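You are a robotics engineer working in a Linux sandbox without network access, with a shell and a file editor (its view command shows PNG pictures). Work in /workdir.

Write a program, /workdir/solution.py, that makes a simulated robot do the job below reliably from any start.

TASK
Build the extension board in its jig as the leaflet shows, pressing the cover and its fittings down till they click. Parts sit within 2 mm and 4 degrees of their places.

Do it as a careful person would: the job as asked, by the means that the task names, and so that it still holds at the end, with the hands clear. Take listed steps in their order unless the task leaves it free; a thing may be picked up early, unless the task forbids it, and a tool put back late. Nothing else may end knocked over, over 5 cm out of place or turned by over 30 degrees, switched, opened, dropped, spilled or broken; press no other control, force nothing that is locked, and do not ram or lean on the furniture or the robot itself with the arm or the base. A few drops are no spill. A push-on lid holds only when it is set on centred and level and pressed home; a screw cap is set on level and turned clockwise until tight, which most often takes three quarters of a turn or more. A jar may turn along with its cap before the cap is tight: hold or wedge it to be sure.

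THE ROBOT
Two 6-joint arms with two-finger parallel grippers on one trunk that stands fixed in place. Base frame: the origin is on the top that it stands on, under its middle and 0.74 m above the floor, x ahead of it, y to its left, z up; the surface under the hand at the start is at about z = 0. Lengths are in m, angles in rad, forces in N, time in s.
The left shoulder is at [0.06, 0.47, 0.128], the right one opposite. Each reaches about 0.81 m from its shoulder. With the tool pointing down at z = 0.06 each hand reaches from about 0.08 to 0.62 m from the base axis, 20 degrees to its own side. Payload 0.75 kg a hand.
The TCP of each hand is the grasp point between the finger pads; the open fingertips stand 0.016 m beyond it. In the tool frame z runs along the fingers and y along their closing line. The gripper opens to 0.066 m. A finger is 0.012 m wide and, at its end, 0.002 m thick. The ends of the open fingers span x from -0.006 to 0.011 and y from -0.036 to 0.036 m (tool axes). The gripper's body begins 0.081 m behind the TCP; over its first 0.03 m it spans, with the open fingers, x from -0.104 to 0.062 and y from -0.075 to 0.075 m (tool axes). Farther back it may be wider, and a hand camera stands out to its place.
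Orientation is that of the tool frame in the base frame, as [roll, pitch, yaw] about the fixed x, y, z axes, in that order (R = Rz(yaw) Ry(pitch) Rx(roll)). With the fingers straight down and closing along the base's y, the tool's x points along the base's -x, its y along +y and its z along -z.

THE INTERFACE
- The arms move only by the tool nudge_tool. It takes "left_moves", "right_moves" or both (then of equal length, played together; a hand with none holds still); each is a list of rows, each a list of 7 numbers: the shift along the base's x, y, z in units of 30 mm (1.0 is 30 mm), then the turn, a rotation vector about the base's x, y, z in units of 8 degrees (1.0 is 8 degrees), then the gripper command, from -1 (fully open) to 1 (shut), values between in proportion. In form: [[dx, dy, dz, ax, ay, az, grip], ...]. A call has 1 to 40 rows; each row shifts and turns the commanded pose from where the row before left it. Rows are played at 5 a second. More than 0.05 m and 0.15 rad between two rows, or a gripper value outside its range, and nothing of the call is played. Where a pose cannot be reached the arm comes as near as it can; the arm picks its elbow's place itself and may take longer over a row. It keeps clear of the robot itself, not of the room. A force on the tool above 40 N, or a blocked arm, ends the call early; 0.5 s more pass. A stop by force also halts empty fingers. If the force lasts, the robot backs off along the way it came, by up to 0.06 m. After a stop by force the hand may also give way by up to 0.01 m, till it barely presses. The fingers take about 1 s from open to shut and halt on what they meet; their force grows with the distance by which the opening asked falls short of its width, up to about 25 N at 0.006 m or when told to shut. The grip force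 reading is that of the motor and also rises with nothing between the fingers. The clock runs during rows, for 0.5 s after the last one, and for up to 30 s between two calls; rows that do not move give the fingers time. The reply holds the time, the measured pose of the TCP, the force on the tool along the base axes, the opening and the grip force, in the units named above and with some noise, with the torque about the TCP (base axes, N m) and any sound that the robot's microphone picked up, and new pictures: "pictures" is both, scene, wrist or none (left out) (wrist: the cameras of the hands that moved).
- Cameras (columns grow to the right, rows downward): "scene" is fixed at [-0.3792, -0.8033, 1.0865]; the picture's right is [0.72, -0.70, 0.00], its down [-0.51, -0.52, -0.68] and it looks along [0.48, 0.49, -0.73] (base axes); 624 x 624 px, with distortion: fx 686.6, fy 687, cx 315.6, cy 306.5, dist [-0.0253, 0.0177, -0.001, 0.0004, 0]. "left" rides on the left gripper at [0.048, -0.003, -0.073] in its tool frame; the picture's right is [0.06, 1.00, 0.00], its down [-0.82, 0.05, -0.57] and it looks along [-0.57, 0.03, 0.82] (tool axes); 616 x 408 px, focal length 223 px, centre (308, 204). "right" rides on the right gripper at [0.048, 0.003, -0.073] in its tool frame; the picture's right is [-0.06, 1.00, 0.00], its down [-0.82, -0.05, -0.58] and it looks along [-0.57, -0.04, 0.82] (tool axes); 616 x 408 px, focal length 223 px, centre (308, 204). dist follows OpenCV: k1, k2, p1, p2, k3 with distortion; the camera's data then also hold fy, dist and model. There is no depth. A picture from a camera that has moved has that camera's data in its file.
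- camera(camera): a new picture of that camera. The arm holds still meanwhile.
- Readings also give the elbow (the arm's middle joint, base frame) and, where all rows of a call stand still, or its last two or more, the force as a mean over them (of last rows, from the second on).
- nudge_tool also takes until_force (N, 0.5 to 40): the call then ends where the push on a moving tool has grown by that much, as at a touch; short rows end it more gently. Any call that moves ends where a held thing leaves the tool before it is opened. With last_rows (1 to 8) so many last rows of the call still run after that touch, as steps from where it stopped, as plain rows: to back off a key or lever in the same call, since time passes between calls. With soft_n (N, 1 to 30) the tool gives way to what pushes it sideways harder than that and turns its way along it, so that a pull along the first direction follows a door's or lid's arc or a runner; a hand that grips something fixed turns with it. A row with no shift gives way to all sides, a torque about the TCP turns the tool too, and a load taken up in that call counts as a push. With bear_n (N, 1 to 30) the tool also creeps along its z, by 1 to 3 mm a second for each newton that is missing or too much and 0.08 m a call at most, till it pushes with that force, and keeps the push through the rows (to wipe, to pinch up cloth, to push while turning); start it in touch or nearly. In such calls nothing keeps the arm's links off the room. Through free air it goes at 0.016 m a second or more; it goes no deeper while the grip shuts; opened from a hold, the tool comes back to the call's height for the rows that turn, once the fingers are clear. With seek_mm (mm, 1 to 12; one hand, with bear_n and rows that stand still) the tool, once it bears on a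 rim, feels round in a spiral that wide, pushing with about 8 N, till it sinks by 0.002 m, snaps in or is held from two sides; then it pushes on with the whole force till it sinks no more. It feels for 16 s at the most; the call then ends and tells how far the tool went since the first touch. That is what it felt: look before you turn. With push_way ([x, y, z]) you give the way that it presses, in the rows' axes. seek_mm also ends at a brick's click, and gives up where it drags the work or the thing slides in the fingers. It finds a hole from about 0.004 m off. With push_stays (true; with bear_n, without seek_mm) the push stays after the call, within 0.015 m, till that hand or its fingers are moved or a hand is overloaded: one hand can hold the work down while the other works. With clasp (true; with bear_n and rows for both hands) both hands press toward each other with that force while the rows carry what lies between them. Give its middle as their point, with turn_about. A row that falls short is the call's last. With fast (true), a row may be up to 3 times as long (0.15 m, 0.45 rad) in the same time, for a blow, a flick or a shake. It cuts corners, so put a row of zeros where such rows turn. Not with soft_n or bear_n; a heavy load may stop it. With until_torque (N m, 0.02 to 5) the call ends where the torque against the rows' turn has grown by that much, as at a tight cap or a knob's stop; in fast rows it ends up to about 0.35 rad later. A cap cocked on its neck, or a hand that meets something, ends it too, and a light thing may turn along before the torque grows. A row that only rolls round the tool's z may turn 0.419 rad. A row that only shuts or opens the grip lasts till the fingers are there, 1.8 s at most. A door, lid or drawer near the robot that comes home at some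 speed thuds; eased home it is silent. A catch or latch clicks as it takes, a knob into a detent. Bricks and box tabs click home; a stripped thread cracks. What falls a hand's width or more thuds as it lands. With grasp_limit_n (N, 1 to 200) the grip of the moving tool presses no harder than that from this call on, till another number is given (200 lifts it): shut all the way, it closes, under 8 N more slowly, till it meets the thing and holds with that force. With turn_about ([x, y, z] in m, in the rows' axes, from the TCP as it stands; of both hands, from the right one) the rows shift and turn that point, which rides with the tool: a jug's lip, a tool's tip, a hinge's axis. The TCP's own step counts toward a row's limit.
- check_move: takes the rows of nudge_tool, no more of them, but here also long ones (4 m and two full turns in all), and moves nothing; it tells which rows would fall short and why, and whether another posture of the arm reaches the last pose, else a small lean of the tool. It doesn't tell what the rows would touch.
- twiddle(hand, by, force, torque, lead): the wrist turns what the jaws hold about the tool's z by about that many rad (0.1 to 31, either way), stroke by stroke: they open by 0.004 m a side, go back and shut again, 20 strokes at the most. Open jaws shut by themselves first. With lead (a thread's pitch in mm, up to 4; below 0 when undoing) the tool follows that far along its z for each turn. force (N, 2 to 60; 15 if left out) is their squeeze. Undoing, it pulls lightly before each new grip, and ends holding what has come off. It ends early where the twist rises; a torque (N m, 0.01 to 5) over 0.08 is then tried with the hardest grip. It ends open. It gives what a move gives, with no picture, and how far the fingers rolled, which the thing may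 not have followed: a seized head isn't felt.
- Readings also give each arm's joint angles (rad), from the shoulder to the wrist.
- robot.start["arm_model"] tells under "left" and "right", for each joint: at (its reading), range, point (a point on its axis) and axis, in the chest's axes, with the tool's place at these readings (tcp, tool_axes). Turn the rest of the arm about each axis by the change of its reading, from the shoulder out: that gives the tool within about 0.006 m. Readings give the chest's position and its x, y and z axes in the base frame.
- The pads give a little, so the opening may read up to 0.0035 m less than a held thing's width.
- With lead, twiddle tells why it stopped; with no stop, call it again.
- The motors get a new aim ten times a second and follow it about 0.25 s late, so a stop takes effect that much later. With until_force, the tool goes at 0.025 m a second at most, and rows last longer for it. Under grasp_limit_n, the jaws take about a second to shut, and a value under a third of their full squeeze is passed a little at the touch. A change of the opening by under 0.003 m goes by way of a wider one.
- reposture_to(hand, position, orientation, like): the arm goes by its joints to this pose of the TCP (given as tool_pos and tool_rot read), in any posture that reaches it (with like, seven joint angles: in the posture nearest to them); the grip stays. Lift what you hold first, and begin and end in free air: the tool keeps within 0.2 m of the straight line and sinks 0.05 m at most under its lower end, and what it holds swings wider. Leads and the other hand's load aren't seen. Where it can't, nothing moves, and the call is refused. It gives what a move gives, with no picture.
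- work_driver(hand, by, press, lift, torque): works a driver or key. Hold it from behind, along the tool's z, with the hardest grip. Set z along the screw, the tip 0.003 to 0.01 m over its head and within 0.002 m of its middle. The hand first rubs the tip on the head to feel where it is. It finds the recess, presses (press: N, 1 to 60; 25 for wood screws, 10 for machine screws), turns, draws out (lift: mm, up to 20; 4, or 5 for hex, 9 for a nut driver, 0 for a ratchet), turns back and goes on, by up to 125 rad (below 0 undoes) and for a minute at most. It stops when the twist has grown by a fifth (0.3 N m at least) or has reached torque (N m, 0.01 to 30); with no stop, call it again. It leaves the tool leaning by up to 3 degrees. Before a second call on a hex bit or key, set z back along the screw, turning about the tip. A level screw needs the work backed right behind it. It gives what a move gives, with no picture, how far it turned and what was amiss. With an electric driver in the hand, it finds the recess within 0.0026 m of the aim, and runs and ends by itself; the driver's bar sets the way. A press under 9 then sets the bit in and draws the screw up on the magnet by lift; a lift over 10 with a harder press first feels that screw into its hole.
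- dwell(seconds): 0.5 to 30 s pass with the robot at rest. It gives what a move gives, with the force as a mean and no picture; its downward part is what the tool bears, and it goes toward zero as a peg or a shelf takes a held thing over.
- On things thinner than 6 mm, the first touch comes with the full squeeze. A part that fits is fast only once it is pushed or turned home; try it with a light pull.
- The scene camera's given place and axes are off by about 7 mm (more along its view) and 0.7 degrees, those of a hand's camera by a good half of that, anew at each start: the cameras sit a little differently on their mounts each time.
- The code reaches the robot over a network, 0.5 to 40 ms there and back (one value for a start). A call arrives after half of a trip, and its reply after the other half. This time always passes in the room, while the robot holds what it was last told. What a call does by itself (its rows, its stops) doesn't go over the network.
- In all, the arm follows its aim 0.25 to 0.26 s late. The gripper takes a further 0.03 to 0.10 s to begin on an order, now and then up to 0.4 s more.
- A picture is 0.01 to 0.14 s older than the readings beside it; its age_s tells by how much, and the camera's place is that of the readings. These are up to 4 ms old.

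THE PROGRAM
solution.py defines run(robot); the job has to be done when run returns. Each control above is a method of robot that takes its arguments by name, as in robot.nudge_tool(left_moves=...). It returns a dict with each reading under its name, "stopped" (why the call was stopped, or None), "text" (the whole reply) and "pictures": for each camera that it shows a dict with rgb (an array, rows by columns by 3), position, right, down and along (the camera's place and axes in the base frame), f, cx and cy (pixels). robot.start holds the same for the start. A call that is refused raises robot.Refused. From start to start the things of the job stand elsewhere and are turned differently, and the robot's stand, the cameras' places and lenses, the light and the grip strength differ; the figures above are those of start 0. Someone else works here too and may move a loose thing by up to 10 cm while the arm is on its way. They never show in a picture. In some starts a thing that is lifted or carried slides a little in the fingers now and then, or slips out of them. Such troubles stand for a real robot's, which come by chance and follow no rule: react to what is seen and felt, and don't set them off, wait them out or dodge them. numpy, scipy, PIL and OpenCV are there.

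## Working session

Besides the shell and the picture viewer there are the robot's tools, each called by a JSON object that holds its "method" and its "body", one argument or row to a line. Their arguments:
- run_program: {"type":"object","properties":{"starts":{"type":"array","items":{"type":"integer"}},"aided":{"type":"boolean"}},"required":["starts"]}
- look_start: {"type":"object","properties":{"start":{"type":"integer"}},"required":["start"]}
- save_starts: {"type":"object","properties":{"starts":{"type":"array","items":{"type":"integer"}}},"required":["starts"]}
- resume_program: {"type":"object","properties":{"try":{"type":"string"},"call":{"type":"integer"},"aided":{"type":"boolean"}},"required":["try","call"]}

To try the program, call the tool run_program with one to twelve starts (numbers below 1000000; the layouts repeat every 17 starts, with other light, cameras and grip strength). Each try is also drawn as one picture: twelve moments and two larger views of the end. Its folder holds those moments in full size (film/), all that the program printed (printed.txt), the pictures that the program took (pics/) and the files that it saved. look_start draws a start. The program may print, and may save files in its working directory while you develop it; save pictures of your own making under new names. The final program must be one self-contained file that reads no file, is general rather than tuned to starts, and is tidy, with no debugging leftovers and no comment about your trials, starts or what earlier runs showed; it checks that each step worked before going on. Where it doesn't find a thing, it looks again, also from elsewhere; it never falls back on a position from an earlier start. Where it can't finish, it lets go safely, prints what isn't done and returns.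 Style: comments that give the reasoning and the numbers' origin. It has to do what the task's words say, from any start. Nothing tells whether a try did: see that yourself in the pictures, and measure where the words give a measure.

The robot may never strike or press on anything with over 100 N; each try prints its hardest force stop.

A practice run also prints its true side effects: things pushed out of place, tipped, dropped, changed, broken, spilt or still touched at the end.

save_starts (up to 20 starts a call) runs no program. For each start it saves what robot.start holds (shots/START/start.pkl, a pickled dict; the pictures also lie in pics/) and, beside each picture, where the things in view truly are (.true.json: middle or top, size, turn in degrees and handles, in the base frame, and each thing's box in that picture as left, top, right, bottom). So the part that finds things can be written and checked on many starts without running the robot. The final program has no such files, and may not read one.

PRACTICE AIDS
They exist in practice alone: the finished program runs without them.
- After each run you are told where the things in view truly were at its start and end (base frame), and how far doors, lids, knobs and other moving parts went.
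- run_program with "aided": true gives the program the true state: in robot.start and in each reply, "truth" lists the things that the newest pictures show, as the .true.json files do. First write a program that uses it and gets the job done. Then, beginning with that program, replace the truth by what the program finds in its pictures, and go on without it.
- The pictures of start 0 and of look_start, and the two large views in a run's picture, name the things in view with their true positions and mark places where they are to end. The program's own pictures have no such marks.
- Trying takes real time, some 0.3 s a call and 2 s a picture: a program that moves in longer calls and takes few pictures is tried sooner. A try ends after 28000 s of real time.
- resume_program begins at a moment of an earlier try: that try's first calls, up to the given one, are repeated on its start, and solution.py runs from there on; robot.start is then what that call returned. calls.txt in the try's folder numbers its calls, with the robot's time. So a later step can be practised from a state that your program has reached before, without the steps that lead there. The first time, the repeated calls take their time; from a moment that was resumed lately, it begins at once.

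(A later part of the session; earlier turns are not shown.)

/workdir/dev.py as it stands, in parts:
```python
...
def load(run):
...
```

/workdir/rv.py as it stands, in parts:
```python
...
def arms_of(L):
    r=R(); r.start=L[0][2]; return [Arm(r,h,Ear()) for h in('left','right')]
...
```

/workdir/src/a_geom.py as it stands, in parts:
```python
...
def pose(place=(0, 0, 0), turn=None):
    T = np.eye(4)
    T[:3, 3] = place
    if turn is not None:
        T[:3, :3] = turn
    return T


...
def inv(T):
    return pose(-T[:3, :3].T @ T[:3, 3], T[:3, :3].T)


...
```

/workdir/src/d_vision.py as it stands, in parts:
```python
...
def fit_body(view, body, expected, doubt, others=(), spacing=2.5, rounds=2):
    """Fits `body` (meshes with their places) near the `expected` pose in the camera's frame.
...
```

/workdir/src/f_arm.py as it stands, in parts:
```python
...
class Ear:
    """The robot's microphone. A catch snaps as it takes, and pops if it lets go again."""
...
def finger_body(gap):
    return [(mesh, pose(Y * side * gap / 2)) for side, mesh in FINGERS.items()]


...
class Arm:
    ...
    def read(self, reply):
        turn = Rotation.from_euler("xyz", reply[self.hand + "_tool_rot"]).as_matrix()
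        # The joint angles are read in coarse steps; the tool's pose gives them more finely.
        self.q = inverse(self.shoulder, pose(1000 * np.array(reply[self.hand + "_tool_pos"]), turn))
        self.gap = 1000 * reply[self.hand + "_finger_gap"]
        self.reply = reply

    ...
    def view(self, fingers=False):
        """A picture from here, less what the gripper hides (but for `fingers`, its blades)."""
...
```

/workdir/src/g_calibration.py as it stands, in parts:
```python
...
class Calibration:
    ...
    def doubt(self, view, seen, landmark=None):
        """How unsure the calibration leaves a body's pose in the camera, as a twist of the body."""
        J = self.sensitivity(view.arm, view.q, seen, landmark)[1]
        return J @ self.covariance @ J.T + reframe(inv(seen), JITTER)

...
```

```bash
cd /workdir && cat src/j_lookout.py
```

```text
from i_search import *
#<
LOG = []  #dev
# ---------------------------------------------------------------------------------------------
# Keeping track: every picture confirms, moves, adds or removes things, and adds to the calibration.
# ---------------------------------------------------------------------------------------------

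def about_grip(rest, angle):
    """The change of a thing's pose that turns it on the spot, about its middle or a strip's tab."""
    pivot = carry(rest.T, rest.kind.grip_at)
    return inv(rest.T) @ pose(pivot, rot(Z * angle)) @ pose(-pivot) @ rest.T


def turned_like(kind, T, model):
    """Of the poses that cannot be told from T, the one nearest to `model`."""
    yaw, step = yaw_of(inv(T) @ model), 2 * np.pi / kind.turns
    return T @ flat(0, 0, 0, yaw if kind.turns == ROUND else step * round(yaw / step))


Find = collections.namedtuple("Find", "merit rest fit lead askew")


def best_of(finds):
    """A plain face matches anything of its colour, so the finds with more edges are preferred."""
    most = max(find.fit.count for find in finds)
    return max(finds, key=lambda find: find.merit - find.fit.quality * (1 - np.sqrt(find.fit.count / most)))


class Lookout:
    def __init__(self, arms, room):
        self.arms, self.room, self.calibration = arms, room, Calibration(arms)
        self.jig = self.board = None  # the jig, and the frame in which the parts have their places
        self.play = np.eye(4)         # between the two: the shell lies loosely between the stops
        self.tied = False             # whether both arms know the jig well enough to fit it unsought
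        self.fallen = set()           # the kinds of which one may lie any way up
        self.gone = {}                # for a kind, the pose at which one was lost sight of

    def calibrate(self, view, fit, landmark):
        self.calibration.add(view, fit, landmark)
        if self.jig:
            self.set_board(self.calibration.jig, self.calibration.jig @ self.play)
        for thing in self.room.things:
            if thing.sighting:
                self.put_down(thing)
        for arm in self.arms:
            arm.carry_along()

    def set_board(self, jig, board):
        self.jig.T, self.board = jig, board
        for thing in self.room.built():
            thing.T = board @ thing.seat

    def grounded(self, rest, T, camera):
        """The pose of a thing that lies square, slid along the line of sight onto what is under it."""
        kind, place = rest.kind, rest.place(T)
        sight = carry(T, np.r_[kind.grip_at[:2], min(kind.top, 20)]) - camera[:3, 3]
        place[:3] += sight * (self.room.height(place[None], kind)[0] - place[2]) / sight[2]
        return flat(*place) @ rest.T

    def put_down(self, thing):
        """Sets a thing's pose from its sighting, by the present calibration."""
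        (arm, q, seen), kind = thing.sighting, thing.kind
        camera = arm.tool_at(q) @ arm.mount
        T = camera @ seen
        if thing.doubt is None:
            T = self.grounded(thing.rest, T, camera)
        elif kind.radius < 50:
            # A small thing shows its distance poorly, but with nothing near, its lowest corner is on the table.
            sight = (T - camera)[:3, 3]
            lying = pose(-sight * carry(T, kind.mesh.corners)[:, 2].min() / sight[2]) @ T
            if not self.touches(kind, T) and not self.touches(kind, lying):
                T = lying
        thing.T = T

    def forget(self, thing):
        self.room.things.remove(thing)
        self.gone[thing.kind] = thing.T

    def unseat(self, thing):
        """A part is not at its place after all, but probably lies tilted close by."""
        thing.seat, thing.lead, thing.distance = None, 0, 300
        thing.doubt = reframe(thing.T, spread(2, min(np.degrees(4 / thing.kind.radius), 8)))
        self.fallen.add(thing.kind)

    def see_fingers(self, arm):
        view, seen = arm.view(fingers=True), inv(arm.mount)
        fit = fit_body(view, finger_body(arm.gap), seen, 2 * self.calibration.doubt(view, seen, "fingers"))
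        if fit.quality > 0.45:
            self.calibrate(view, fit, "fingers")

    def rests(self, kind):
        return rests_of(kind) if kind in self.fallen else rests_of(kind)[:1]

    def touches(self, kind, T):
        """Whether a part at this pose comes within 3 mm of anything but the table and its own like."""
        return (self.room.obstacles(self.room.loose(kind)).gaps(carry(T, load_points(kind)))[1:] < 3).any()

    def askew(self, rest, T):
        """Whether a thing may lie tilted at this pose: by its shape, or fallen against another."""
        return not rest.square or (rest.kind in self.fallen or not rest.upright) and self.touches(rest.kind, T)

    def fit_near(self, search, rest, T, askew):
        """Fits the edges of a thing that the search has placed at T, right to within 3 px."""
        view, kind = search.view, rest.kind
        seen, height = inv(view.camera) @ T, (T @ inv(rest.T))[2, 3]
        give = (5, 8) if askew else (0.5, 0.5) if height > 1 else (0.2, 0.2)  # in height and in tilt
        turn = 1 if kind.turns == ROUND and not rest.sideways else 20
        # Only large things show their distance better than the calibration knows it.
        doubt = (self.calibration.doubt(view, seen) * (2 if kind.gauge or kind is LEAFLET else 0.3)
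                 + reframe(inv(rest.T), spread((30, 30, give[0]), (give[1], give[1], turn))))
        points = carry(inv(rest.T), rest.probes)
        points = points[view.shows(view.project(carry(seen, points))) | (np.arange(PROBES) % 20 == 0)]
        J = np.transpose([(view.project(carry(seen @ from_twist(step), points))
                           - view.project(carry(seen, points))).ravel() / 1e-4 for step in 1e-4 * np.eye(6)])
        slack = max(3, 1.5 * view.f / np.linalg.norm(seen[:3, 3]))
        doubt = np.linalg.inv(np.linalg.inv(doubt) + J.T @ J / len(points) / slack ** 2)
        starts = [T]
        if askew:
            # It may lean on something, and then lies higher and nearer along the line of sight.
            middle, lying = carry(T, points.mean(0)), T
            for _ in range(3):
                sight = middle - view.camera[:3, 3]
                rise = carry(lying, points.mean(0))[2] - middle[2]
                lying = self.room.dropped(kind, pose(sight * rise / sight[2]) @ T)
            starts.append(lying)
        return max((fit_body(view, kind.body, inv(view.camera) @ start, doubt, search.scene) for start in starts),
                   key=lambda fit: fit.quality)

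    def fit_again(self, search, thing):
        """One picture says little about a tilted thing along its line of sight; earlier ones fill in."""
        view = search.view
        seen = inv(view.camera) @ thing.T
        doubt = 2 * reframe(inv(thing.T), thing.doubt) + self.calibration.doubt(view, seen)
        return fit_body(view, thing.kind.body, seen, doubt, search.scene)

    def appraise(self, search, rest, score, T, known=None):
        """Fits a thing at those turns that leave its outline alike. Returns the best, if it convinces.

        If it is a `known` thing, what earlier pictures have told of its turn and its tilt counts too.
        """
        kind, askew, lead = rest.kind, self.askew(rest, T), 0
        count = (4 if kind is SOCKET and not rest.sideways
                 else 2 if rest.upright and kind.turns == 1 and kind is not LEAFLET else 1)
        turns = [T @ about_grip(rest, 2 * np.pi * k / count) for k in range(count)]
        if rest.upright:
            turns = [self.grounded(rest, turn, search.view.camera) for turn in turns]
            turns = [turn for turn in turns if 1 < turn[2, 3] < 8] or turns  # sunk in a rack, if one is
        if known:
            turns.sort(key=lambda turn: apart(turn, known.T)[1])
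            lead = known.lead * (apart(turns[0], known.T) < [20, 15 * DEG]).all()
        fits = [self.fit_near(search, rest, turn, askew) for turn in turns]
        if known and known.doubt is not None and askew:
            fits[0] = max((self.fit_again(search, known), 0.05), (fits[0], 0), key=lambda e: e[0].quality + e[1])[0]
        merits = [fit.quality * np.sqrt(fit.count) for fit in fits] + [0]
        merits[0] += lead
        fit, lead = fits[np.argmax(merits[:-1])], np.diff(sorted(merits))[-1]
        # The limits lie between the values of true things and of what they can be mistaken for.
        # Most of the terminal block's edges are those of its screws, which do not match if they glint.
        least, total = {JIG: 0.35, FUSE: 0.45, BLOCK: 0.4, TERMINAL: 0.15}.get(kind, 0.3), 0.8
        if kind in STRIPS.values():  # thin, and its brass glints; only the tab tells which one it is
            least, total = 0.12, 0.62 if kind is STRIPS["black"] else 0.45
            tab = search.view.project(carry(fit.T, kind.grip_at + [[x, 0, z] for x in (-4, 0, 4) for z in (0, 4, 8)]))
            match = likeness(search.view.sample(tab[None])[0], kind.mesh.colours[-1], search.view.ceiling, 0.14, 0.3, 2)
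            if np.sort(match * search.view.shows(tab))[4:].mean() < 0.35:  # its sides mirror what is round it
                least = np.inf
        if known:  # it has passed them before
            least, total = 0.7 * least, total - 0.1
        good = fit.quality > least and score + fit.quality > total and (kind is not JIG or lead > 1)
        LOG.append(['fit' if good else 'reject', kind.name, rests_of(kind).index(rest), score, fit.quality, fit.count, lead, T[:3, 3]])  #dev
        # Most things stand upright, so another rest has to match clearly better.
        return Find(score + fit.quality + 0.05 * rest.upright, rest, fit, lead, askew) if good else None

    def adopt(self, search, thing, find):
        view, kind, fit = search.view, thing.kind, find.fit
        seen = fit.T if find.rest.sideways else turned_like(kind, fit.T, inv(view.camera) @ thing.T)
        thing.rest, thing.lead = find.rest, find.lead
        thing.doubt = reframe(view.camera @ fit.T, fit.doubt) if find.askew else None
        thing.distance, thing.merit = np.linalg.norm(seen[:3, 3]), max(thing.merit, find.merit)
        thing.confirmed = view, find.merit
        search.explain([(kind.mesh, seen)])
        if kind is JIG:
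            self.calibrate(view, fit, "jig")
            return
        thing.sighting = view.arm, view.q, seen
        self.put_down(thing)
        if kind.gauge and not find.askew and thing.T[2, 3] < 1 and fit.quality > 0.45 and fit.count > 40:
            self.calibrate(view, fit, "table")

    def check(self, search, thing, closely):
        """Looks for a known thing near its place. It is forgotten if that place is plainly empty."""
        view, rest, kind = search.view, thing.rest, thing.kind
        place, seen = rest.place(thing.T)[None], inv(view.camera) @ thing.T
        in_sight, clear = search.pixels(rest, place)[1][0, :PROBES].mean(), command(view.camera, place, rest.radius)[0]
        if in_sight > 0.2 and clear > 0:
            error = np.sqrt(np.trace(self.calibration.doubt(view, seen, "jig")[:3, :3])) if self.jig else 20
            within, finds = min(6 + 1.5 * error + thing.distance / 80 + 6 * (thing.doubt is not None), 40), []
            score, share, T = search.locate(rest, min(0.8 * in_sight, 0.6), thing.T, within)
            shift = np.linalg.norm((rest.place(T) - place[0])[:2]) if score > 0.15 else np.inf
            there = shift < 2.5 * within
            if there:
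                found = inv(view.camera) @ T
                if shift < 5 and score > 0.4:
                    seen = found
                if share > 0.3 and (closely or shift > 8 or score < 0.4 or kind.radius > 100
                                    or np.linalg.norm(found[:3, 3]) < 0.85 * thing.distance):
                    finds.append(self.appraise(search, rest, score, T, thing))
                    there = score > 0.5
                if closely and shift > 2 and kind in STRIPS.values():  # its colours hardly place it lengthwise
                    finds.append(self.appraise(search, rest, score, thing.T, thing))
                if share > 0.3 and shift > 8:  # with its ends out of sight, its old place gets a head start
                    old_score, _, T = search.locate(rest, 0, thing.T, 2)
                    finds.append(old_score > 0.4 and self.appraise(search, rest, old_score + 0.1, T, thing))
            if kind.grips and kind.radius > 80 and (closely or score < 0.5):
                # A long part that has been moved along itself still half matches at its old place.
                other_score, share, T = search.locate(rest, 0.35)
                if other_score > max(score + 0.1, 0.4) and share > 0.3:
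                    finds.append(self.appraise(search, rest, other_score, T))
            # From afar, its way up may have been mistaken. A round part topples even if only shifted.
            if closely and (kind in self.fallen or kind.turns == ROUND):
                for other in rests_of(kind):
                    score, share, T = search.locate(other, 0.6, flat(*place[0]) @ other.T, within, any_turn=True)
                    if score > 0.25:
                        finds.append(self.appraise(search, other, score, T))
            if not there and not any(finds):  # the edges may show what the colours do not
                finds.append(self.appraise(search, rest, 0.25, thing.T, thing))
            if any(finds):
                return self.adopt(search, thing, best_of([find for find in finds if find]))
            if not there and in_sight > 0.7 and clear > 0.7 and kind is not JIG:
                probes = carry(seen @ inv(rest.T), rest.probes)
                if (view.cast(search.scene, view.project(probes))[1] > probes[:, 2] - 12).mean() > 0.8:
                    LOG.append(['lost', kind.name, score, share, thing.T[:3, 3]])  #dev
                    return self.forget(thing)
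        search.explain([(kind.mesh, seen)])

    def discover(self, search, kind):
        """Looks for a thing that is not known yet, and tells whether one was found."""
        least_share, finds = 0.3 if kind is LEAFLET else 0.5 if kind.radius > 100 else 0.75, []
        for rest in self.rests(kind):
            tried = []
            for _ in range(3 if rest.upright else 2):
                score, share, T = search.locate(rest, least_share, tried=tried)
                if score < 0.25:
                    break
                tried.append(T)
                find = share >= least_share and self.appraise(search, rest, score, T)
                # One more than there should be is either one that has been moved, or the truer find.
                if find and (sum(thing.kind is kind for thing in self.room.things) < COUNTS[kind] or any(
                        np.linalg.norm((thing.T - T)[:2, 3]) < 130 or thing.merit < find.merit
                        for thing in self.room.loose(kind))):
                    finds.append(find)
                    break
        if not finds:
            return False
        find = best_of(finds)
        thing = Thing(find.rest, search.view.camera @ find.fit.T)
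        # Two parts cannot fill the same space: the one that matches this picture better is kept.
        for other in [other for other in self.room.things if other.seat is None and overlap(thing, other)]:
            if other.confirmed[0] is search.view and other.confirmed[1] >= find.merit:
                return False
            LOG.append(['lost to overlap', other.kind.name, other.T[:3, 3]])  #dev
            self.forget(other)
        LOG.append(['new', kind.name, rests_of(kind).index(find.rest), find.merit, thing.T[:3, 3]])  #dev
        self.room.things.append(thing)
        if kind is JIG:
            self.jig, self.calibration.state[-3:] = thing, (*thing.T[:2, 3], yaw_of(thing.T))
        self.adopt(search, thing, find)
        return True

    def register(self, view):
        """Fits the jig with all that is built into it, then the board alone. These poses, unlike the
        calibration's, hold to a few tenths of a millimetre near where the hand is now."""
        built, seen = self.room.built(), inv(view.camera) @ self.calibration.jig
        board = [(thing.kind.mesh, thing.seat) for thing in built]
        fit = fit_body(view, JIG.body + [(mesh, self.play @ seat) for mesh, seat in board], seen,
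                       2 * self.calibration.doubt(view, seen, "jig"), self.scene(view, built + [self.jig]))
        trace('reg', fit.quality, fit.count, tw(inv(seen) @ fit.T))  #dev
        if fit.quality < 0.3 or fit.count < 40:
            return False
        self.calibrate(view, fit, "jig")
        self.set_board(view.camera @ fit.T, view.camera @ fit.T @ self.play)
        if board:
            alone = fit_body(view, board, fit.T @ self.play, spread((0.6, 0.6, 0.3), (0.2, 0.1, 0.25)),
                             self.scene(view, built))
            play = inv(fit.T) @ alone.T
            trace('board', alone.quality, alone.count, tw(play))  #dev
            if alone.quality > 0.3 and alone.count > 100:
                self.play = flat(*np.clip(play[:2, 3], -1.5, 1.5), 0, yaw_of(play))
                self.set_board(self.jig.T, view.camera @ alone.T)
        return True

    def scene(self, view, without):
        return [(thing.kind.mesh, inv(view.camera) @ thing.T) for thing in self.room.things if thing not in without]

    def see_in_hand(self, arm, pushed=False):
        """Measures the held part's pose in the tool, and tells how well the picture matches it.

        The camera cannot tell a part that hangs lower from one shifted toward it. But its weight only
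        lets a part sink and pivot between the pads; it is shifted only when it has been `pushed`.
        """
        view, thing = arm.view(), arm.held[0]
        kind, tips = thing.kind, inv(arm.mount @ arm.anchor) @ pose(FINGERTIP)
        up = arm.tool[2, :3]
        grip = tips @ pose(turn=rot(Y * np.arctan2(-up[0], -up[2])))  # y between the pads, z downward
        if arm.gap < 20:  # between close fingers, a part's top lies in their shadow
            view.toplight = 0.1
        sink, pivot = 3, 5 if pushed or kind.radius > 80 else 1
        if kind in STRIPS.values() and not pushed:  # it swings on its tab; sinking too, it would look level
            sink, pivot = 0.5, 8
        held, slid = (fit_body(view, kind.body, arm.anchor, reframe(grip, doubt), self.scene(view, [thing]))
                      for doubt in (spread((0.4, 0.3, 0.2), (0.2, 0.3, 0.6)),
                                    spread((2 if pushed else 0.3, 0.3, sink), (0.3, pivot, 0.7))))
        trace('hand', held.quality, slid.quality, held.count, tw(inv(arm.anchor @ grip) @ held.T @ grip), tw(inv(arm.anchor @ grip) @ slid.T @ grip), arm.gap)  #dev
        if slid.quality > max(held.quality + 0.1, 0.3):
            trace('EV slid')  #dev
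            arm.anchor, held = slid.T, slid
        arm.held = thing, arm.mount @ (held.T if held.quality > 0.25 else arm.anchor)
        arm.carry_along()
        trace('truth', truth_of(thing, arm.reply))  #dev
        return held.quality

    def in_place(self, view, thing):
        """Whether a picture shows a part at its seat or on its catch, and not better somewhere beside."""
        self.register(view)
        kind, seen, others = thing.kind, inv(view.camera) @ thing.T, self.scene(view, [thing])
        # A part that has caught on a rim has one end up by its depth.
        tilt = min(np.degrees(kind.depth / kind.radius), 12)
        there, beside = (fit_body(view, kind.body, seen, doubt, others) for doubt in (
            spread((0.5, 0.5, 0.7), (0.4, min(tilt / 12, 0.4), 0.4)), spread((3, 1.5, 4), (4, tilt / 2, tilt / 3))))
        off = np.abs(carry(inv(seen) @ beside.T, kind.mesh.corners) - kind.mesh.corners).max(0)
        trace('seat', kind.name, there.quality, beside.quality, there.count, off, tw(inv(seen) @ there.T), tw(inv(seen) @ beside.T))  #dev
        trace('truth', truth_of(thing, view.arm.reply))  #dev
        best = beside if (off < [3, 3, kind.proud + 1.5 if kind.clicks else 3]).all() else there
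        least = max(beside.quality - 0.05, 0.3)
        if kind in STRIPS.values():
            # It can wedge leaning in its channel, which puts the top of its tab 3 mm aside.
            if abs(carry(inv(seen) @ beside.T, kind.grip_at + 8 * Z)[1]) > 1.8:
                return False
            # With one end perched beyond the channel's, much of it still matches at its seat.
            perches = [pose((5 * end, 0, RECESS / 2), rot(-Y * end * RECESS / 2 / kind.radius)) for end in (-1, 1)]
            least = max(beside.quality - 0.05, *(
                fit_body(view, kind.body, seen @ perch, spread((2.5, 1, 0.7), (3, 0.4, 0.4)), others).quality + 0.04
                for perch in perches), 0.25)
        return best.count > 20 and best.quality > least

    def observe(self, view, target=None):
        search, kinds = Search(view, self.room), SOUGHT
        if self.tied:
            if command(view.camera, self.jig.T[None, :3, 3], JIG.radius) > 0:
                self.register(view)
            search.explain([(thing.kind.mesh, inv(view.camera) @ thing.T) for thing in [self.jig] + self.room.built()])
            kinds = [kind for kind in SOUGHT if kind is not JIG]
        for kind in kinds:
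            for thing in sorted(self.room.loose(kind), key=lambda thing: thing is target):
                self.check(search, thing, thing is target)
            for _ in range(COUNTS[kind] - sum(thing.kind is kind for thing in self.room.built())):
                if kind in (JIG, LEAFLET) and self.room.loose(kind) or not self.discover(search, kind):
                    break
        for entry in LOG: trace(*entry)  #dev
        LOG.clear()  #dev
        return search
```

```bash
cd /workdir && export OMP_NUM_THREADS=1 && cat > zz4.py <<'E'
import sys,glob; from rv import *
rows=[]
for d in sorted(glob.glob('runs/05[4-9]*')+glob.glob('runs/066*')):
    try: L=dev.load(d[5:])
    except Exception as e: continue
    if len(L)<200 or not L[-1][3]: continue
    A=arms_of(L)
    for j,a in enumerate(A):
        f=lambda i:dev.tw(inv(a.mount)@L[i][3][3][j][1])
        first=next(i for i,x in enumerate(L) if x[3] and x[3][1]=='descend' and a.hand+'_moves' in x[1])
        rows.append((d[5:],a.hand,f(6),f(first),f(-1)))
F,P,E=[np.array([r[k] for r in rows]) for k in (2,3,4)]
print(len(rows)); print('final sd',E.std(0).round(2),'mean',E.mean(0).round(2)); print('fingers-final sd',(F-E).std(0).round(2),(F-E).mean(0).round(2)); print('pick-final sd',(P-E).std(0).round(2),(P-E).mean(0).round(2))
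for r in sorted(rows,key=lambda r:-np.linalg.norm((r[2]-r[4])[:3]))[:16]: print(r[0],r[1],r[2][:3].round(1),r[3][:3].round(1),r[4][:3].round(1))
print(); 
for r in sorted(rows,key=lambda r:-abs(r[4][2]))[:12]: print(r[0],r[1],r[2][:3].round(1),r[3][:3].round(1),r[4][:3].round(1))
E
python zz4.py; sed -n '/^def fit_body/,/^[a-z]* [a-zA-Z_]*(.*:$/p' src/d_vision.py | head -90
```

```text
84
final sd [2.67 2.36 4.19 0.25 0.25 0.24] mean [-0.05 -0.17  1.81  0.02 -0.04 -0.01]
fingers-final sd [0.43 0.39 0.82 0.06 0.15 0.06] [-0.07 -0.05 -0.23  0.05  0.04  0.02]
pick-final sd [0.23 0.34 0.33 0.05 0.07 0.03] [-0.12 -0.02 -0.29  0.01  0.03  0.02]
066_start419 left [ 0.1  0.3 -1.4] [ 0.5  0.4 -6. ] [ 0.4  3.  -8.2]
059_start164 right [-0.9 -0.2  2. ] [-5.2  0.8  0.3] [-4.1  1.8  1. ]
057_start148 left [ 0.3 -0.6  3.8] [ 0.3 -0.6  3.7] [ 1.  -0.3  4.1]
059_start161 right [ 2.3  0.6 -0.4] [ 2.4  0.5 -0.5] [2.6 0.9 0.2]
055_start141 right [ 1.2 -1.1  4.1] [ 1.2 -1.1  4.1] [ 1.5 -0.9  4.7]
054_start132 right [ 0.9 -1.3  2.6] [ 0.9 -1.2  2.6] [ 0.4 -1.3  3.1]
057_start145 left [3.3 0.1 1.3] [3.5 0.1 1.3] [3.5 0.1 2. ]
058_start152 left [-0.3 -3.5 -0.2] [-0.2 -3.5 -0.2] [-0.  -3.6  0.4]
055_start132 right [ 0.9 -1.3  2.6] [ 0.8 -1.2  2.7] [ 0.7 -1.3  3.2]
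054_start141 right [ 1.2 -1.1  4.1] [ 1.2 -1.1  4.1] [ 1.5 -1.   4.7]
059_start161 left [-2.4  0.1  4.2] [-2.2  0.1  4.2] [-2.  -0.3  4.7]
056_start141 right [ 1.2 -1.1  4.1] [ 1.2 -1.1  4.1] [ 1.4 -0.9  4.7]
057_start137 left [ 4.   2.  -2.9] [ 4.1  2.  -2.8] [ 4.4  2.3 -2.4]
058_start149 left [-6.5 -2.5  7.4] [-6.4 -2.5  7.5] [-6.5 -2.6  8.1]
059_start167 right [  1.7   2.2 -10.4] [  1.6   2.2 -10.4] [ 1.3  2.2 -9.9]
057_start138 left [ 5.1 -0.1  7.6] [ 5.1 -0.   7.7] [5.5 0.3 7.9]

057_start142 left [-1.2  0.6 10.4] [-1.2  0.7 10.5] [-1.1  0.7 10.7]
059_start164 left [-2.4 -0.9 10.3] [-2.4 -0.9 10.3] [-2.5 -0.8 10.5]
057_start140 right [ 0.4  2.6 10. ] [0.3 2.6 9.9] [ 0.7  2.4 10.2]
059_start167 right [  1.7   2.2 -10.4] [  1.6   2.2 -10.4] [ 1.3  2.2 -9.9]
058_start147 right [-2.4  2.5  8. ] [-2.5  2.5  8. ] [-2.6  2.6  8.4]
057_start147 right [-2.4  2.5  8. ] [-2.5  2.5  8. ] [-2.7  2.6  8.3]
066_start419 left [ 0.1  0.3 -1.4] [ 0.5  0.4 -6. ] [ 0.4  3.  -8.2]
059_start163 left [ 3.4 -2.3 -8.3] [ 3.5 -2.2 -8.2] [ 3.9 -2.  -8.2]
058_start149 left [-6.5 -2.5  7.4] [-6.4 -2.5  7.5] [-6.5 -2.6  8.1]
057_start138 left [ 5.1 -0.1  7.6] [ 5.1 -0.   7.7] [5.5 0.3 7.9]
056_start141 left [ 0.4 -4.   7.4] [ 0.5 -4.   7.4] [ 0.7 -3.8  7.7]
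055_start141 left [ 0.4 -4.   7.4] [ 0.5 -4.   7.4] [ 0.6 -4.1  7.7]
def fit_body(view, body, expected, doubt, others=(), spacing=2.5, rounds=2):
    """Fits `body` (meshes with their places) near the `expected` pose in the camera's frame.

    `doubt` is the covariance of that pose as a twist in the body's frame, and `others` are meshes
    with poses in the camera's frame that hide the body or show behind it.
    """
    others, stiffness, fit = list(others), np.linalg.inv(doubt), Fit(expected)
    root = np.linalg.cholesky((doubt + doubt.T) / 2)
    middle = np.mean([carry(place, (m.low + m.high) / 2) for m, place in body], 0)
    blur = np.sqrt(np.linalg.eigvalsh(doubt[:3, :3])[-1]) * view.f / np.linalg.norm(carry(expected, middle))
    edges = Edges(view, body, expected, others, np.clip(3 * blur + 3, 5, 30), spacing, 250)
    if edges.count < 8:
        return fit
    # Many poses are tried on the score curves at once, in ever smaller clouds round the best.
    J = edges.offsets(expected)[1] @ root
    random, best = np.random.default_rng(0), np.zeros((1, 6))
    scale = max(np.sqrt((J ** 2).sum(1).mean()), 0.5)
    for size in (1.3, 0.5, 0.2, 0.08):
        if size < 1 and size * scale < 0.4:
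            break
        tried = np.vstack([best, best[np.arange(900) % len(best)] + size * random.normal(size=(900, 6))])
        slack = int(np.clip(0.5 * size * scale / STEP, 1, 7))
        curves = ndimage.gaussian_filter1d(ndimage.maximum_filter1d(edges.score, slack, 1), slack / 2, 1)
        at = np.round(tried @ J.T / STEP).astype(int) + edges.reach
        curves = np.pad(curves, ((0, 0), (1, 1)))
        merit = curves[np.arange(edges.count), np.clip(at + 1, 0, 2 * edges.reach + 2)] @ edges.vote / edges.vote.sum()
        best = tried[np.argsort(0.003 * (tried ** 2).sum(1) - merit)[:12]]
    fit = max((settle(edges, expected @ from_twist(root @ guess), expected, stiffness, (2, 1.5, 1, 0.7))
               for guess in best[:3]), key=lambda f: f.quality - 0.003 * f.surprise)
    for _ in range(rounds):
        edges = Edges(view, body, fit.T, others, 4, spacing)
        if edges.count < 8:
            return Fit(expected)
        fit = settle(edges, fit.T, expected, stiffness, (1.5, 1, 0.7, 0.5, 0.5))
    return fit
```

```bash
cd /workdir && export OMP_NUM_THREADS=1 && cat > zz5.py <<'E'
import sys,glob; from rv import *
from g_calibration import *
for run,j in (('066_start419',0),('059_start164',1),('059_start167',1),('059_start163',0)):
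    L=dev.load(run); A=arms_of(L); a=A[j]; m0=a.mount.copy(); final=L[-1][3][3][j][1]; cal=Calibration(A)
    print(run,dev.tw(inv(m0)@final).round(1))
    idx=[i for i in range(5) if a.hand in (L[i][2].get('pictures') or {})]
    for i in idx:
        a.read(L[i][2]); a.mount=m0; v=a.view(fingers=True)
        for name,st in (('nominal',m0),('final',final)):
            seen=inv(st); t=time.time()
            fit=fit_body(v,finger_body(a.gap),seen,2*cal.doubt(v,seen,'fingers'))
            print('  ',i,round(a.gap,1),name,'q %.2f n %d'%(fit.quality,fit.count),dev.tw(inv(m0)@inv(fit.T)).round(1),'%.2fs'%(time.time()-t))
E
sed -i '1s/import sys,glob/import sys,glob,time/' zz5.py; python zz5.py; sed -n '/^class Edges/,/^def fit_body/p' src/d_vision.py
```

```text
066_start419 [ 0.4  3.  -8.2 -0.1  0.   0. ]
   0 66.1 nominal q 0.44 n 302 [ 0.3  3.6 -9.4  0.   0.1  0.2] 0.05s
   0 66.1 final q 0.43 n 302 [ 0.3  3.6 -9.4  0.   0.1  0.2] 0.05s
   1 40.0 nominal q 0.41 n 278 [ 0.2  3.5 -9.3  0.   0.1  0.2] 0.05s
   1 40.0 final q 0.41 n 278 [ 0.2  3.6 -9.4  0.   0.1  0.2] 0.05s
   2 14.0 nominal q 0.38 n 242 [ 0.1  3.5 -9.1  0.   0.2  0.1] 0.04s
   2 14.0 final q 0.38 n 242 [ 0.   3.5 -9.5 -0.   0.2  0.1] 0.04s
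059_start164 [-4.1  1.8  1.   0.2 -0.5 -0.4]
   0 66.0 nominal q 0.43 n 284 [ 0.8 -1.3 10.1  0.2 -1.5  0.2] 0.05s
   0 66.0 final q 0.48 n 311 [-4.2  2.3 -0.3  0.2 -0.5 -0.7] 0.05s
   3 40.0 nominal q 0.40 n 274 [-0.7 -1.1 11.1  0.1 -1.3  0. ] 0.05s
   3 40.0 final q 0.42 n 298 [-4.9  2.8 -0.7  0.4 -0.1 -1. ] 0.05s
   4 14.0 nominal q 0.42 n 258 [-3.9  2.4 -0.6  0.2 -0.7 -0.5] 0.04s
   4 14.0 final q 0.42 n 258 [-3.8  2.4 -0.7  0.2 -0.8 -0.5] 0.04s
059_start167 [ 1.3  2.2 -9.9  0.   0.4  0.1]
   0 66.1 nominal q 0.64 n 300 [  1.6   2.2 -10.7  -0.    0.3  -0. ] 0.05s
   0 66.1 final q 0.64 n 301 [  1.6   2.2 -10.7  -0.    0.3  -0. ] 0.05s
   3 40.0 nominal q 0.64 n 274 [  1.6   2.1 -10.3  -0.    0.3  -0. ] 0.05s
   3 40.0 final q 0.64 n 275 [  1.5   2.1 -10.3  -0.    0.3  -0. ] 0.04s
   4 14.0 nominal q 0.59 n 247 [ 2.1  2.  -9.2  0.1 -0.   0.2] 0.04s
   4 14.0 final q 0.59 n 244 [ 1.9  2.1 -9.5  0.1  0.1  0.1] 0.04s
059_start163 [ 3.9 -2.  -8.2 -0.  -0.1 -0.6]
   0 66.0 nominal q 0.79 n 264 [ 3.5 -2.3 -8.5 -0.1  0.1 -0.6] 0.04s
   0 66.0 final q 0.78 n 264 [ 3.5 -2.3 -8.5 -0.1  0.1 -0.6] 0.04s
   1 40.0 nominal q 0.74 n 233 [ 3.3 -2.2 -8.4 -0.   0.2 -0.6] 0.04s
   1 40.0 final q 0.74 n 235 [ 3.3 -2.2 -8.4 -0.   0.2 -0.6] 0.04s
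   2 13.9 nominal q 0.79 n 205 [ 3.4 -2.8 -5.4 -0.   0.1 -0.7] 0.04s
   2 13.9 final q 0.79 n 203 [ 3.2 -2.8 -5.6 -0.   0.2 -0.7] 0.04s
class Edges:
    """The visible edge points of one body, each with its match score at every offset."""

    def __init__(self, view, body, T, others, reach, spacing, most=450):
        self.view = view
        scene = [(mesh, T @ place) for mesh, place in body] + others
        found = [view.edge_points(mesh, T @ place, spacing) for mesh, place in body]
        X = np.vstack([carry(place, f[0]) for (_, place), f in zip(body, found)])
        uv, normal, self.edge, self.share = (np.concatenate([f[k] for f in found]) for k in (1, 2, 3, 4))
        self.piece = np.repeat(np.arange(len(body)), [len(f[0]) for f in found])
        keep = np.arange(len(X))
        if len(X):
            beside = uv[:, None] + normal[:, None] * np.array([-0.1, 0.1])[:, None]
            colour, depth, _ = view.cast(scene, beside.reshape(-1, 2))
            keep = np.flatnonzero((depth.reshape(-1, 2).max(1) > carry(T, X)[:, 2] - 0.3)
                                  & (np.abs(colour[::2] - colour[1::2]).max(1) > 14)
                                  & view.shows(uv + 2.5 * normal) & view.shows(uv - 2.5 * normal))
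        self.visible = len(keep)
        if len(keep) > most:
            keep = keep[np.linspace(0, len(keep) - 1, most).astype(int)]
        self.X, self.uv, self.normal = X[keep], uv[keep], normal[keep]
        self.edge, self.share, self.piece = self.edge[keep], self.share[keep], self.piece[keep]
        self.count = len(keep)
        # Parallel edges share their errors, so many of their points count as only twenty. This also
        # keeps the few edges across a long part from being outvoted by those along it.
        self.vote = 1 / (1 + ((self.normal @ self.normal.T) ** 12).sum(1) / 20)
        if self.count:
            self._match(scene, int(reach / STEP))

    def _match(self, scene, reach):
        view, uv, normal = self.view, self.uv[:, None], self.normal[:, None]

        def line(half):
            return uv + normal * ((np.arange(-half, half) + 0.5) * STEP)[:, None]

        predicted = view.cast(scene, line(HALF).reshape(-1, 2))[0].reshape(self.count, -1, 3)
        window = np.hanning(2 * HALF + 1)[1:-1, None] ** 0.5
        predicted = slopes(np.minimum(ndimage.gaussian_filter1d(predicted, 1 / STEP, 1, mode="nearest"), view.ceiling))
        predicted *= window
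        expected = np.linalg.norm(predicted, axis=(1, 2)) + 1e-6
        points, tangent = line(HALF + reach), normal[..., ::-1] * [-1, 1]
        actual = slopes(sum(view.sample(points + k * tangent) for k in (-0.8, 0, 0.8)) / 3)
        actual *= view.shows(points)[:, 1:, None]
        slides = np.lib.stride_tricks.sliding_window_view(actual, 2 * HALF - 1, axis=1)
        match = np.einsum("nsct,ntc->ns", slides, predicted * window / expected[:, None, None])
        energy = np.einsum("nsct,nsct,t->ns", slides, slides, window[:, 0] ** 2)
        # Correlation, damped where the picture's edge is far weaker than predicted or than noise.
        floor = (0.15 * expected[:, None]) ** 2 + 2.0 ** 2
        self.score = np.maximum(match / np.sqrt(energy + floor), 0) ** 2
        left, mid, right = match[:, :-2], match[:, 1:-1], match[:, 2:]
        peak = (mid > left) & (mid >= right)
        shift = 0.5 * (left - right) / np.minimum(left - 2 * mid + right, -1e-6)
        self.reach = reach
        self.peak_at = (np.arange(1 - reach, reach) + np.where(peak, shift, 0)) * STEP
        self.peak_score = np.where(peak, self.score[:, 1:-1], 0)

    def offsets(self, T):
        """How far the points have moved across their edges at pose T, and its derivative."""
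        points = carry(T, self.X)
        moved = ((self.view.project(points) - self.uv) * self.normal).sum(1)
        pull = np.c_[self.normal, -(self.normal * points[:, :2]).sum(1) / points[:, 2]]
        pull = (pull * self.view.f / points[:, 2:]) @ T[:3, :3]
        return moved, np.c_[pull, np.cross(self.X, pull)]

    def nearest(self, moved, width):
        """For each point the best peak within about `width` px: its distance and its weight."""
        miss = self.peak_at - moved[:, None]
        weight = self.peak_score ** 2 * np.exp(-0.5 * (miss / width) ** 2)
        best = weight.argmax(1), np.arange(self.count)
        return miss[best[::-1]], weight[best[::-1]]


class Fit:
    """A body's pose in the camera, what the picture says about it, and how well it matches."""

    def __init__(self, T):
        self.T, self.quality, self.count, self.surprise = T, 0.0, 0, 0.0
        self.information, self.gradient, self.doubt = np.zeros((6, 6)), np.zeros(6), None


def settle(edges, T, expected, stiffness, widths):
    """Robust Gauss-Newton steps from T, held to the expected pose by its uncertainty."""
    fit = Fit(T)
    for width in widths:
        moved, J = edges.offsets(fit.T)
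        miss, weight = edges.nearest(moved, width)
        weight = weight * edges.vote / 0.25 ** 2  # a clear edge is found to a quarter of a pixel
        fit.information, gradient = J.T @ (J * weight[:, None]), J.T @ (weight * miss)
        step = np.linalg.solve(fit.information + stiffness,
                               gradient - stiffness @ to_twist(inv(expected) @ fit.T))
        fit.T, fit.gradient = fit.T @ from_twist(step), gradient - fit.information @ step
    fit.quality = np.average(np.sqrt(edges.nearest(edges.offsets(fit.T)[0], 0.6)[1]), weights=edges.vote)
    fit.count, fit.doubt = edges.visible, np.linalg.inv(fit.information + stiffness)
    fit.edges = edges  #dev
    off = to_twist(inv(expected) @ fit.T)
    fit.surprise = off @ stiffness @ off
    return fit


def fit_body(view, body, expected, doubt, others=(), spacing=2.5, rounds=2):
```

View /workdir/runs/064_start419/pics/000_left.png

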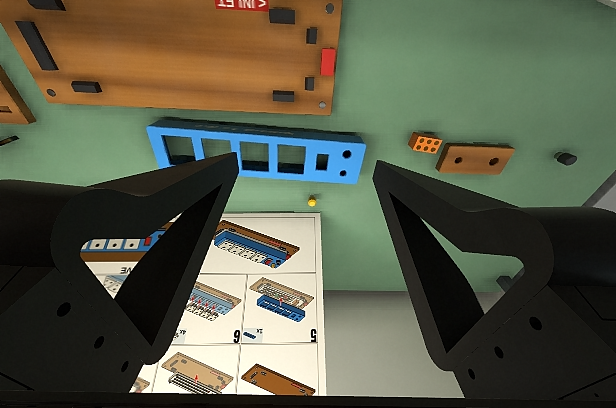

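```bash
cd /workdir && export OMP_NUM_THREADS=1 && cat > zz6.py <<'E'
import sys,glob,pickle; from rv import *
out=[]
for d in sorted(glob.glob('runs/0[3-6]*/log.pkl')):
    run=d.split('/')[1]
    try: L=pickle.load(open(d,'rb'))
    except Exception as e: continue
    if len(L)<150 or not L[-1][3] or len(L[-1][3])<4 or L[0][2]['time']>0: continue
    try: finals=[L[-1][3][3][j][1] for j in (0,1)]
    except Exception: continue
    out.append((run,[x[2] for x in L[:5]],finals))
    del L
pickle.dump(out,open('fingerset.pkl','wb')); print(len(out),len({r[0].split('_')[1] for r in out}))
E
python zz6.py; cat > zz7.py <<'E'
import sys,glob,pickle,time; from rv import *
from g_calibration import *
S={}
for r in pickle.load(open('fingerset.pkl','rb')): S[r[0].split('_')[1]]=r
rows=[]
for run,replies,finals in list(S.values())[int(sys.argv[1])::2]:
    for r in replies:
        for p in (r.get('pictures') or {}).values(): p['rgb']=cv2.imdecode(p['png'],1)
    R_=R(); R_.start=replies[0]; A=[Arm(R_,h,Ear()) for h in('left','right')]; cal=Calibration(A)
    for a,final in zip(A,finals):
        shots=[]
        for r in replies:
            if a.hand in (r.get('pictures') or {}): a.read(r); shots.append((a.view(fingers=True),finger_body(a.gap)))
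        if len(shots)!=3: continue
        seen=inv(a.mount); doubt=cal.doubt(shots[0][0],seen,'fingers')
        old=[fit_body(v,b,seen,2*doubt) for v,b in shots]
        guesses=[fit_body(v,b,pose(Z*s)@seen,doubt).T for v,b in shots for s in (-7,0,7)]
        cands=[[fit_body(v,b,g,doubt/16) for v,b in shots] for g in guesses]
        e=lambda f:dev.tw(inv(final)@inv(f.T))
        rows.append((run,a.hand,[(f.quality,e(f)) for f in old],[[(f.quality,e(f)) for f in c] for c in cands]))
    for r in replies:
        for p in (r.get('pictures') or {}).values(): del p['rgb']
pickle.dump(rows,open('fr%s.pkl'%sys.argv[1],'wb'))
E
(timeout 550 python zz7.py 0 & timeout 550 python zz7.py 1; wait); ls -la fr?.pkl
```

```text
125 97
-rw-r--r-- 1 agent agent 297148 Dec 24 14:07 fr0.pkl
-rw-r--r-- 1 agent agent 291086 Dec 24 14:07 fr1.pkl
```

```bash
cd /workdir && python - <<'E'
import pickle,numpy as np
R=pickle.load(open('fr0.pkl','rb'))+pickle.load(open('fr1.pkl','rb')); print(len(R))
n=lambda e:np.linalg.norm(e[:3])
oq=np.array([[q for q,e in r[2]] for r in R]); oe=np.array([[n(e) for q,e in r[2]] for r in R])
print('old first-picture quality pct',np.percentile(oq[:,0],[0,2,10,50]).round(2),'wrong(>2.5mm) per picture',(oe>2.5).sum(0),'accepted wrong',((oe>2.5)&(oq>.45)).sum(0),'all rejected',(oq.max(1)<.45).sum())
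rows=[]
for r in R:
    c=max(r[3],key=lambda c:sum(q for q,e in c)); m=np.mean([e for q,e in c],0)
    others=[np.mean([q for q,e in k]) for k in r[3] if n(np.mean([e for q,e in k],0)-m)>2.5]
    rows.append((n(m),r[0],r[1],np.round([q for q,e in c],2),m[:3].round(1),np.round([n(e) for q,e in c],1),round(max(others,default=0),2),np.round([q for q,e in r[2]],2),np.round([n(e) for q,e in r[2]],1)))
print('new error pct',np.percentile([r[0] for r in rows],[50,90,99,100]).round(2))
for r in sorted(rows,key=lambda r:-r[0])[:8]: print(*r[1:])
print('lowest quality')
for r in sorted(rows,key=lambda r:r[3].mean())[:8]: print(*r[1:])
print('closest rival')
for r in sorted(rows,key=lambda r:r[3].mean()-r[6])[:8]: print(*r[1:])
E
```

```text
194
old first-picture quality pct [0.43 0.47 0.54 0.73] wrong(>2.5mm) per picture [2 1 9] accepted wrong [1 0 8] all rejected 4
new error pct [0.45 0.81 1.74 2.52]
031_start68 right [0.44 0.43 0.41] [ 0.3  0.8 -2.4] [1.8 2.2 3.5] 0.37 [0.44 0.43 0.41] [1.8 2.1 3.2]
053_start306 right [0.83 0.76 0.73] [-0.9  1.2 -1. ] [2.3 2.4 1.2] 0 [0.73 0.76 0.73] [10.2  2.4  0.9]
030_start54 right [0.44 0.41 0.39] [ 0.3  0.4 -1.7] [1.8 1.6 1.7] 0 [0.44 0.41 0.39] [1.8 1.6 1.5]
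034_start80 left [0.81 0.8  0.76] [-0.6 -0.5  1.4] [0.8 1.1 3.2] 0 [0.81 0.8  0.76] [0.6 0.9 3.3]
059_start164 right [0.47 0.41 0.42] [-0.2  0.6 -1.3] [1.5 1.9 1. ] 0.37 [0.43 0.4  0.42] [10.8 11.   1.8]
038_start75 left [0.67 0.55 0.47] [-0.2  0.4 -1.1] [1.1 1.1 1.5] 0.16 [0.67 0.55 0.47] [1.  1.1 1.8]
038_start119 left [0.86 0.85 0.82] [-0.4 -0.4  1. ] [0.6 0.7 3.4] 0 [0.86 0.85 0.81] [0.6 0.6 3.3]
066_start419 left [0.43 0.41 0.38] [-0.2  0.6 -1. ] [1.4 1.2 0.9] 0 [0.44 0.41 0.38] [1.4 1.3 1.1]
lowest quality
066_start419 left [0.43 0.41 0.38] [-0.2  0.6 -1. ] [1.4 1.2 0.9] 0 [0.44 0.41 0.38] [1.4 1.3 1.1]
030_start54 right [0.44 0.41 0.39] [ 0.3  0.4 -1.7] [1.8 1.6 1.7] 0 [0.44 0.41 0.39] [1.8 1.6 1.5]
031_start68 right [0.44 0.43 0.41] [ 0.3  0.8 -2.4] [1.8 2.2 3.5] 0.37 [0.44 0.43 0.41] [1.8 2.1 3.2]
059_start164 right [0.47 0.41 0.42] [-0.2  0.6 -1.3] [1.5 1.9 1. ] 0.37 [0.43 0.4  0.42] [10.8 11.   1.8]
050_start115 right [0.48 0.45 0.4 ] [ 0.4 -0.1 -0.7] [0.8 1.1 0.7] 0.32 [0.48 0.45 0.4 ] [0.8 1.1 0.7]
059_start165 left [0.53 0.44 0.39] [-0.1  0.1  0.2] [0.4 0.2 0.3] 0 [0.53 0.44 0.39] [0.4 0.3 0.4]
059_start161 right [0.48 0.46 0.43] [-0.4 -0.3 -0.8] [0.6 1.2 1.1] 0 [0.48 0.46 0.43] [0.5 1.1 1. ]
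058_start150 right [0.49 0.47 0.45] [-0.1  0.1 -0.5] [0.5 0.6 0.4] 0 [0.48 0.47 0.45] [0.5 0.6 0.4]
closest rival
030_start56 right [0.64 0.59 0.59] [-0.2  0.1 -0.1] [0.7 0.3 0.4] 0.57 [0.64 0.59 0.58] [0.7 0.3 1.2]
035_start109 left [0.62 0.54 0.54] [-0.2  0.1  0.1] [0.5 0.4 0.8] 0.53 [0.61 0.55 0.54] [0.5 0.4 0.9]
036_start117 left [0.81 0.81 0.75] [-0.4  0.2 -0.1] [0.7 0.5 0.5] 0.74 [0.81 0.81 0.75] [0.7 0.7 0.7]
059_start163 left [0.78 0.73 0.79] [-0.5 -0.3  0.4] [0.7 0.6 1.9] 0.71 [0.79 0.74 0.79] [0.6 0.6 2.9]
031_start68 right [0.44 0.43 0.41] [ 0.3  0.8 -2.4] [1.8 2.2 3.5] 0.37 [0.44 0.43 0.41] [1.8 2.1 3.2]
059_start164 right [0.47 0.41 0.42] [-0.2  0.6 -1.3] [1.5 1.9 1. ] 0.37 [0.43 0.4  0.42] [10.8 11.   1.8]
050_start206 left [0.72 0.68 0.71] [-0.4 -0.1 -0.2] [0.7 0.6 0.5] 0.63 [0.72 0.69 0.71] [0.7 0.7 1.2]
059_start167 left [0.54 0.52 0.48] [-0.1 -0.  -0.6] [0.7 0.5 0.7] 0.44 [0.54 0.52 0.48] [0.7 0.5 0.7]
```

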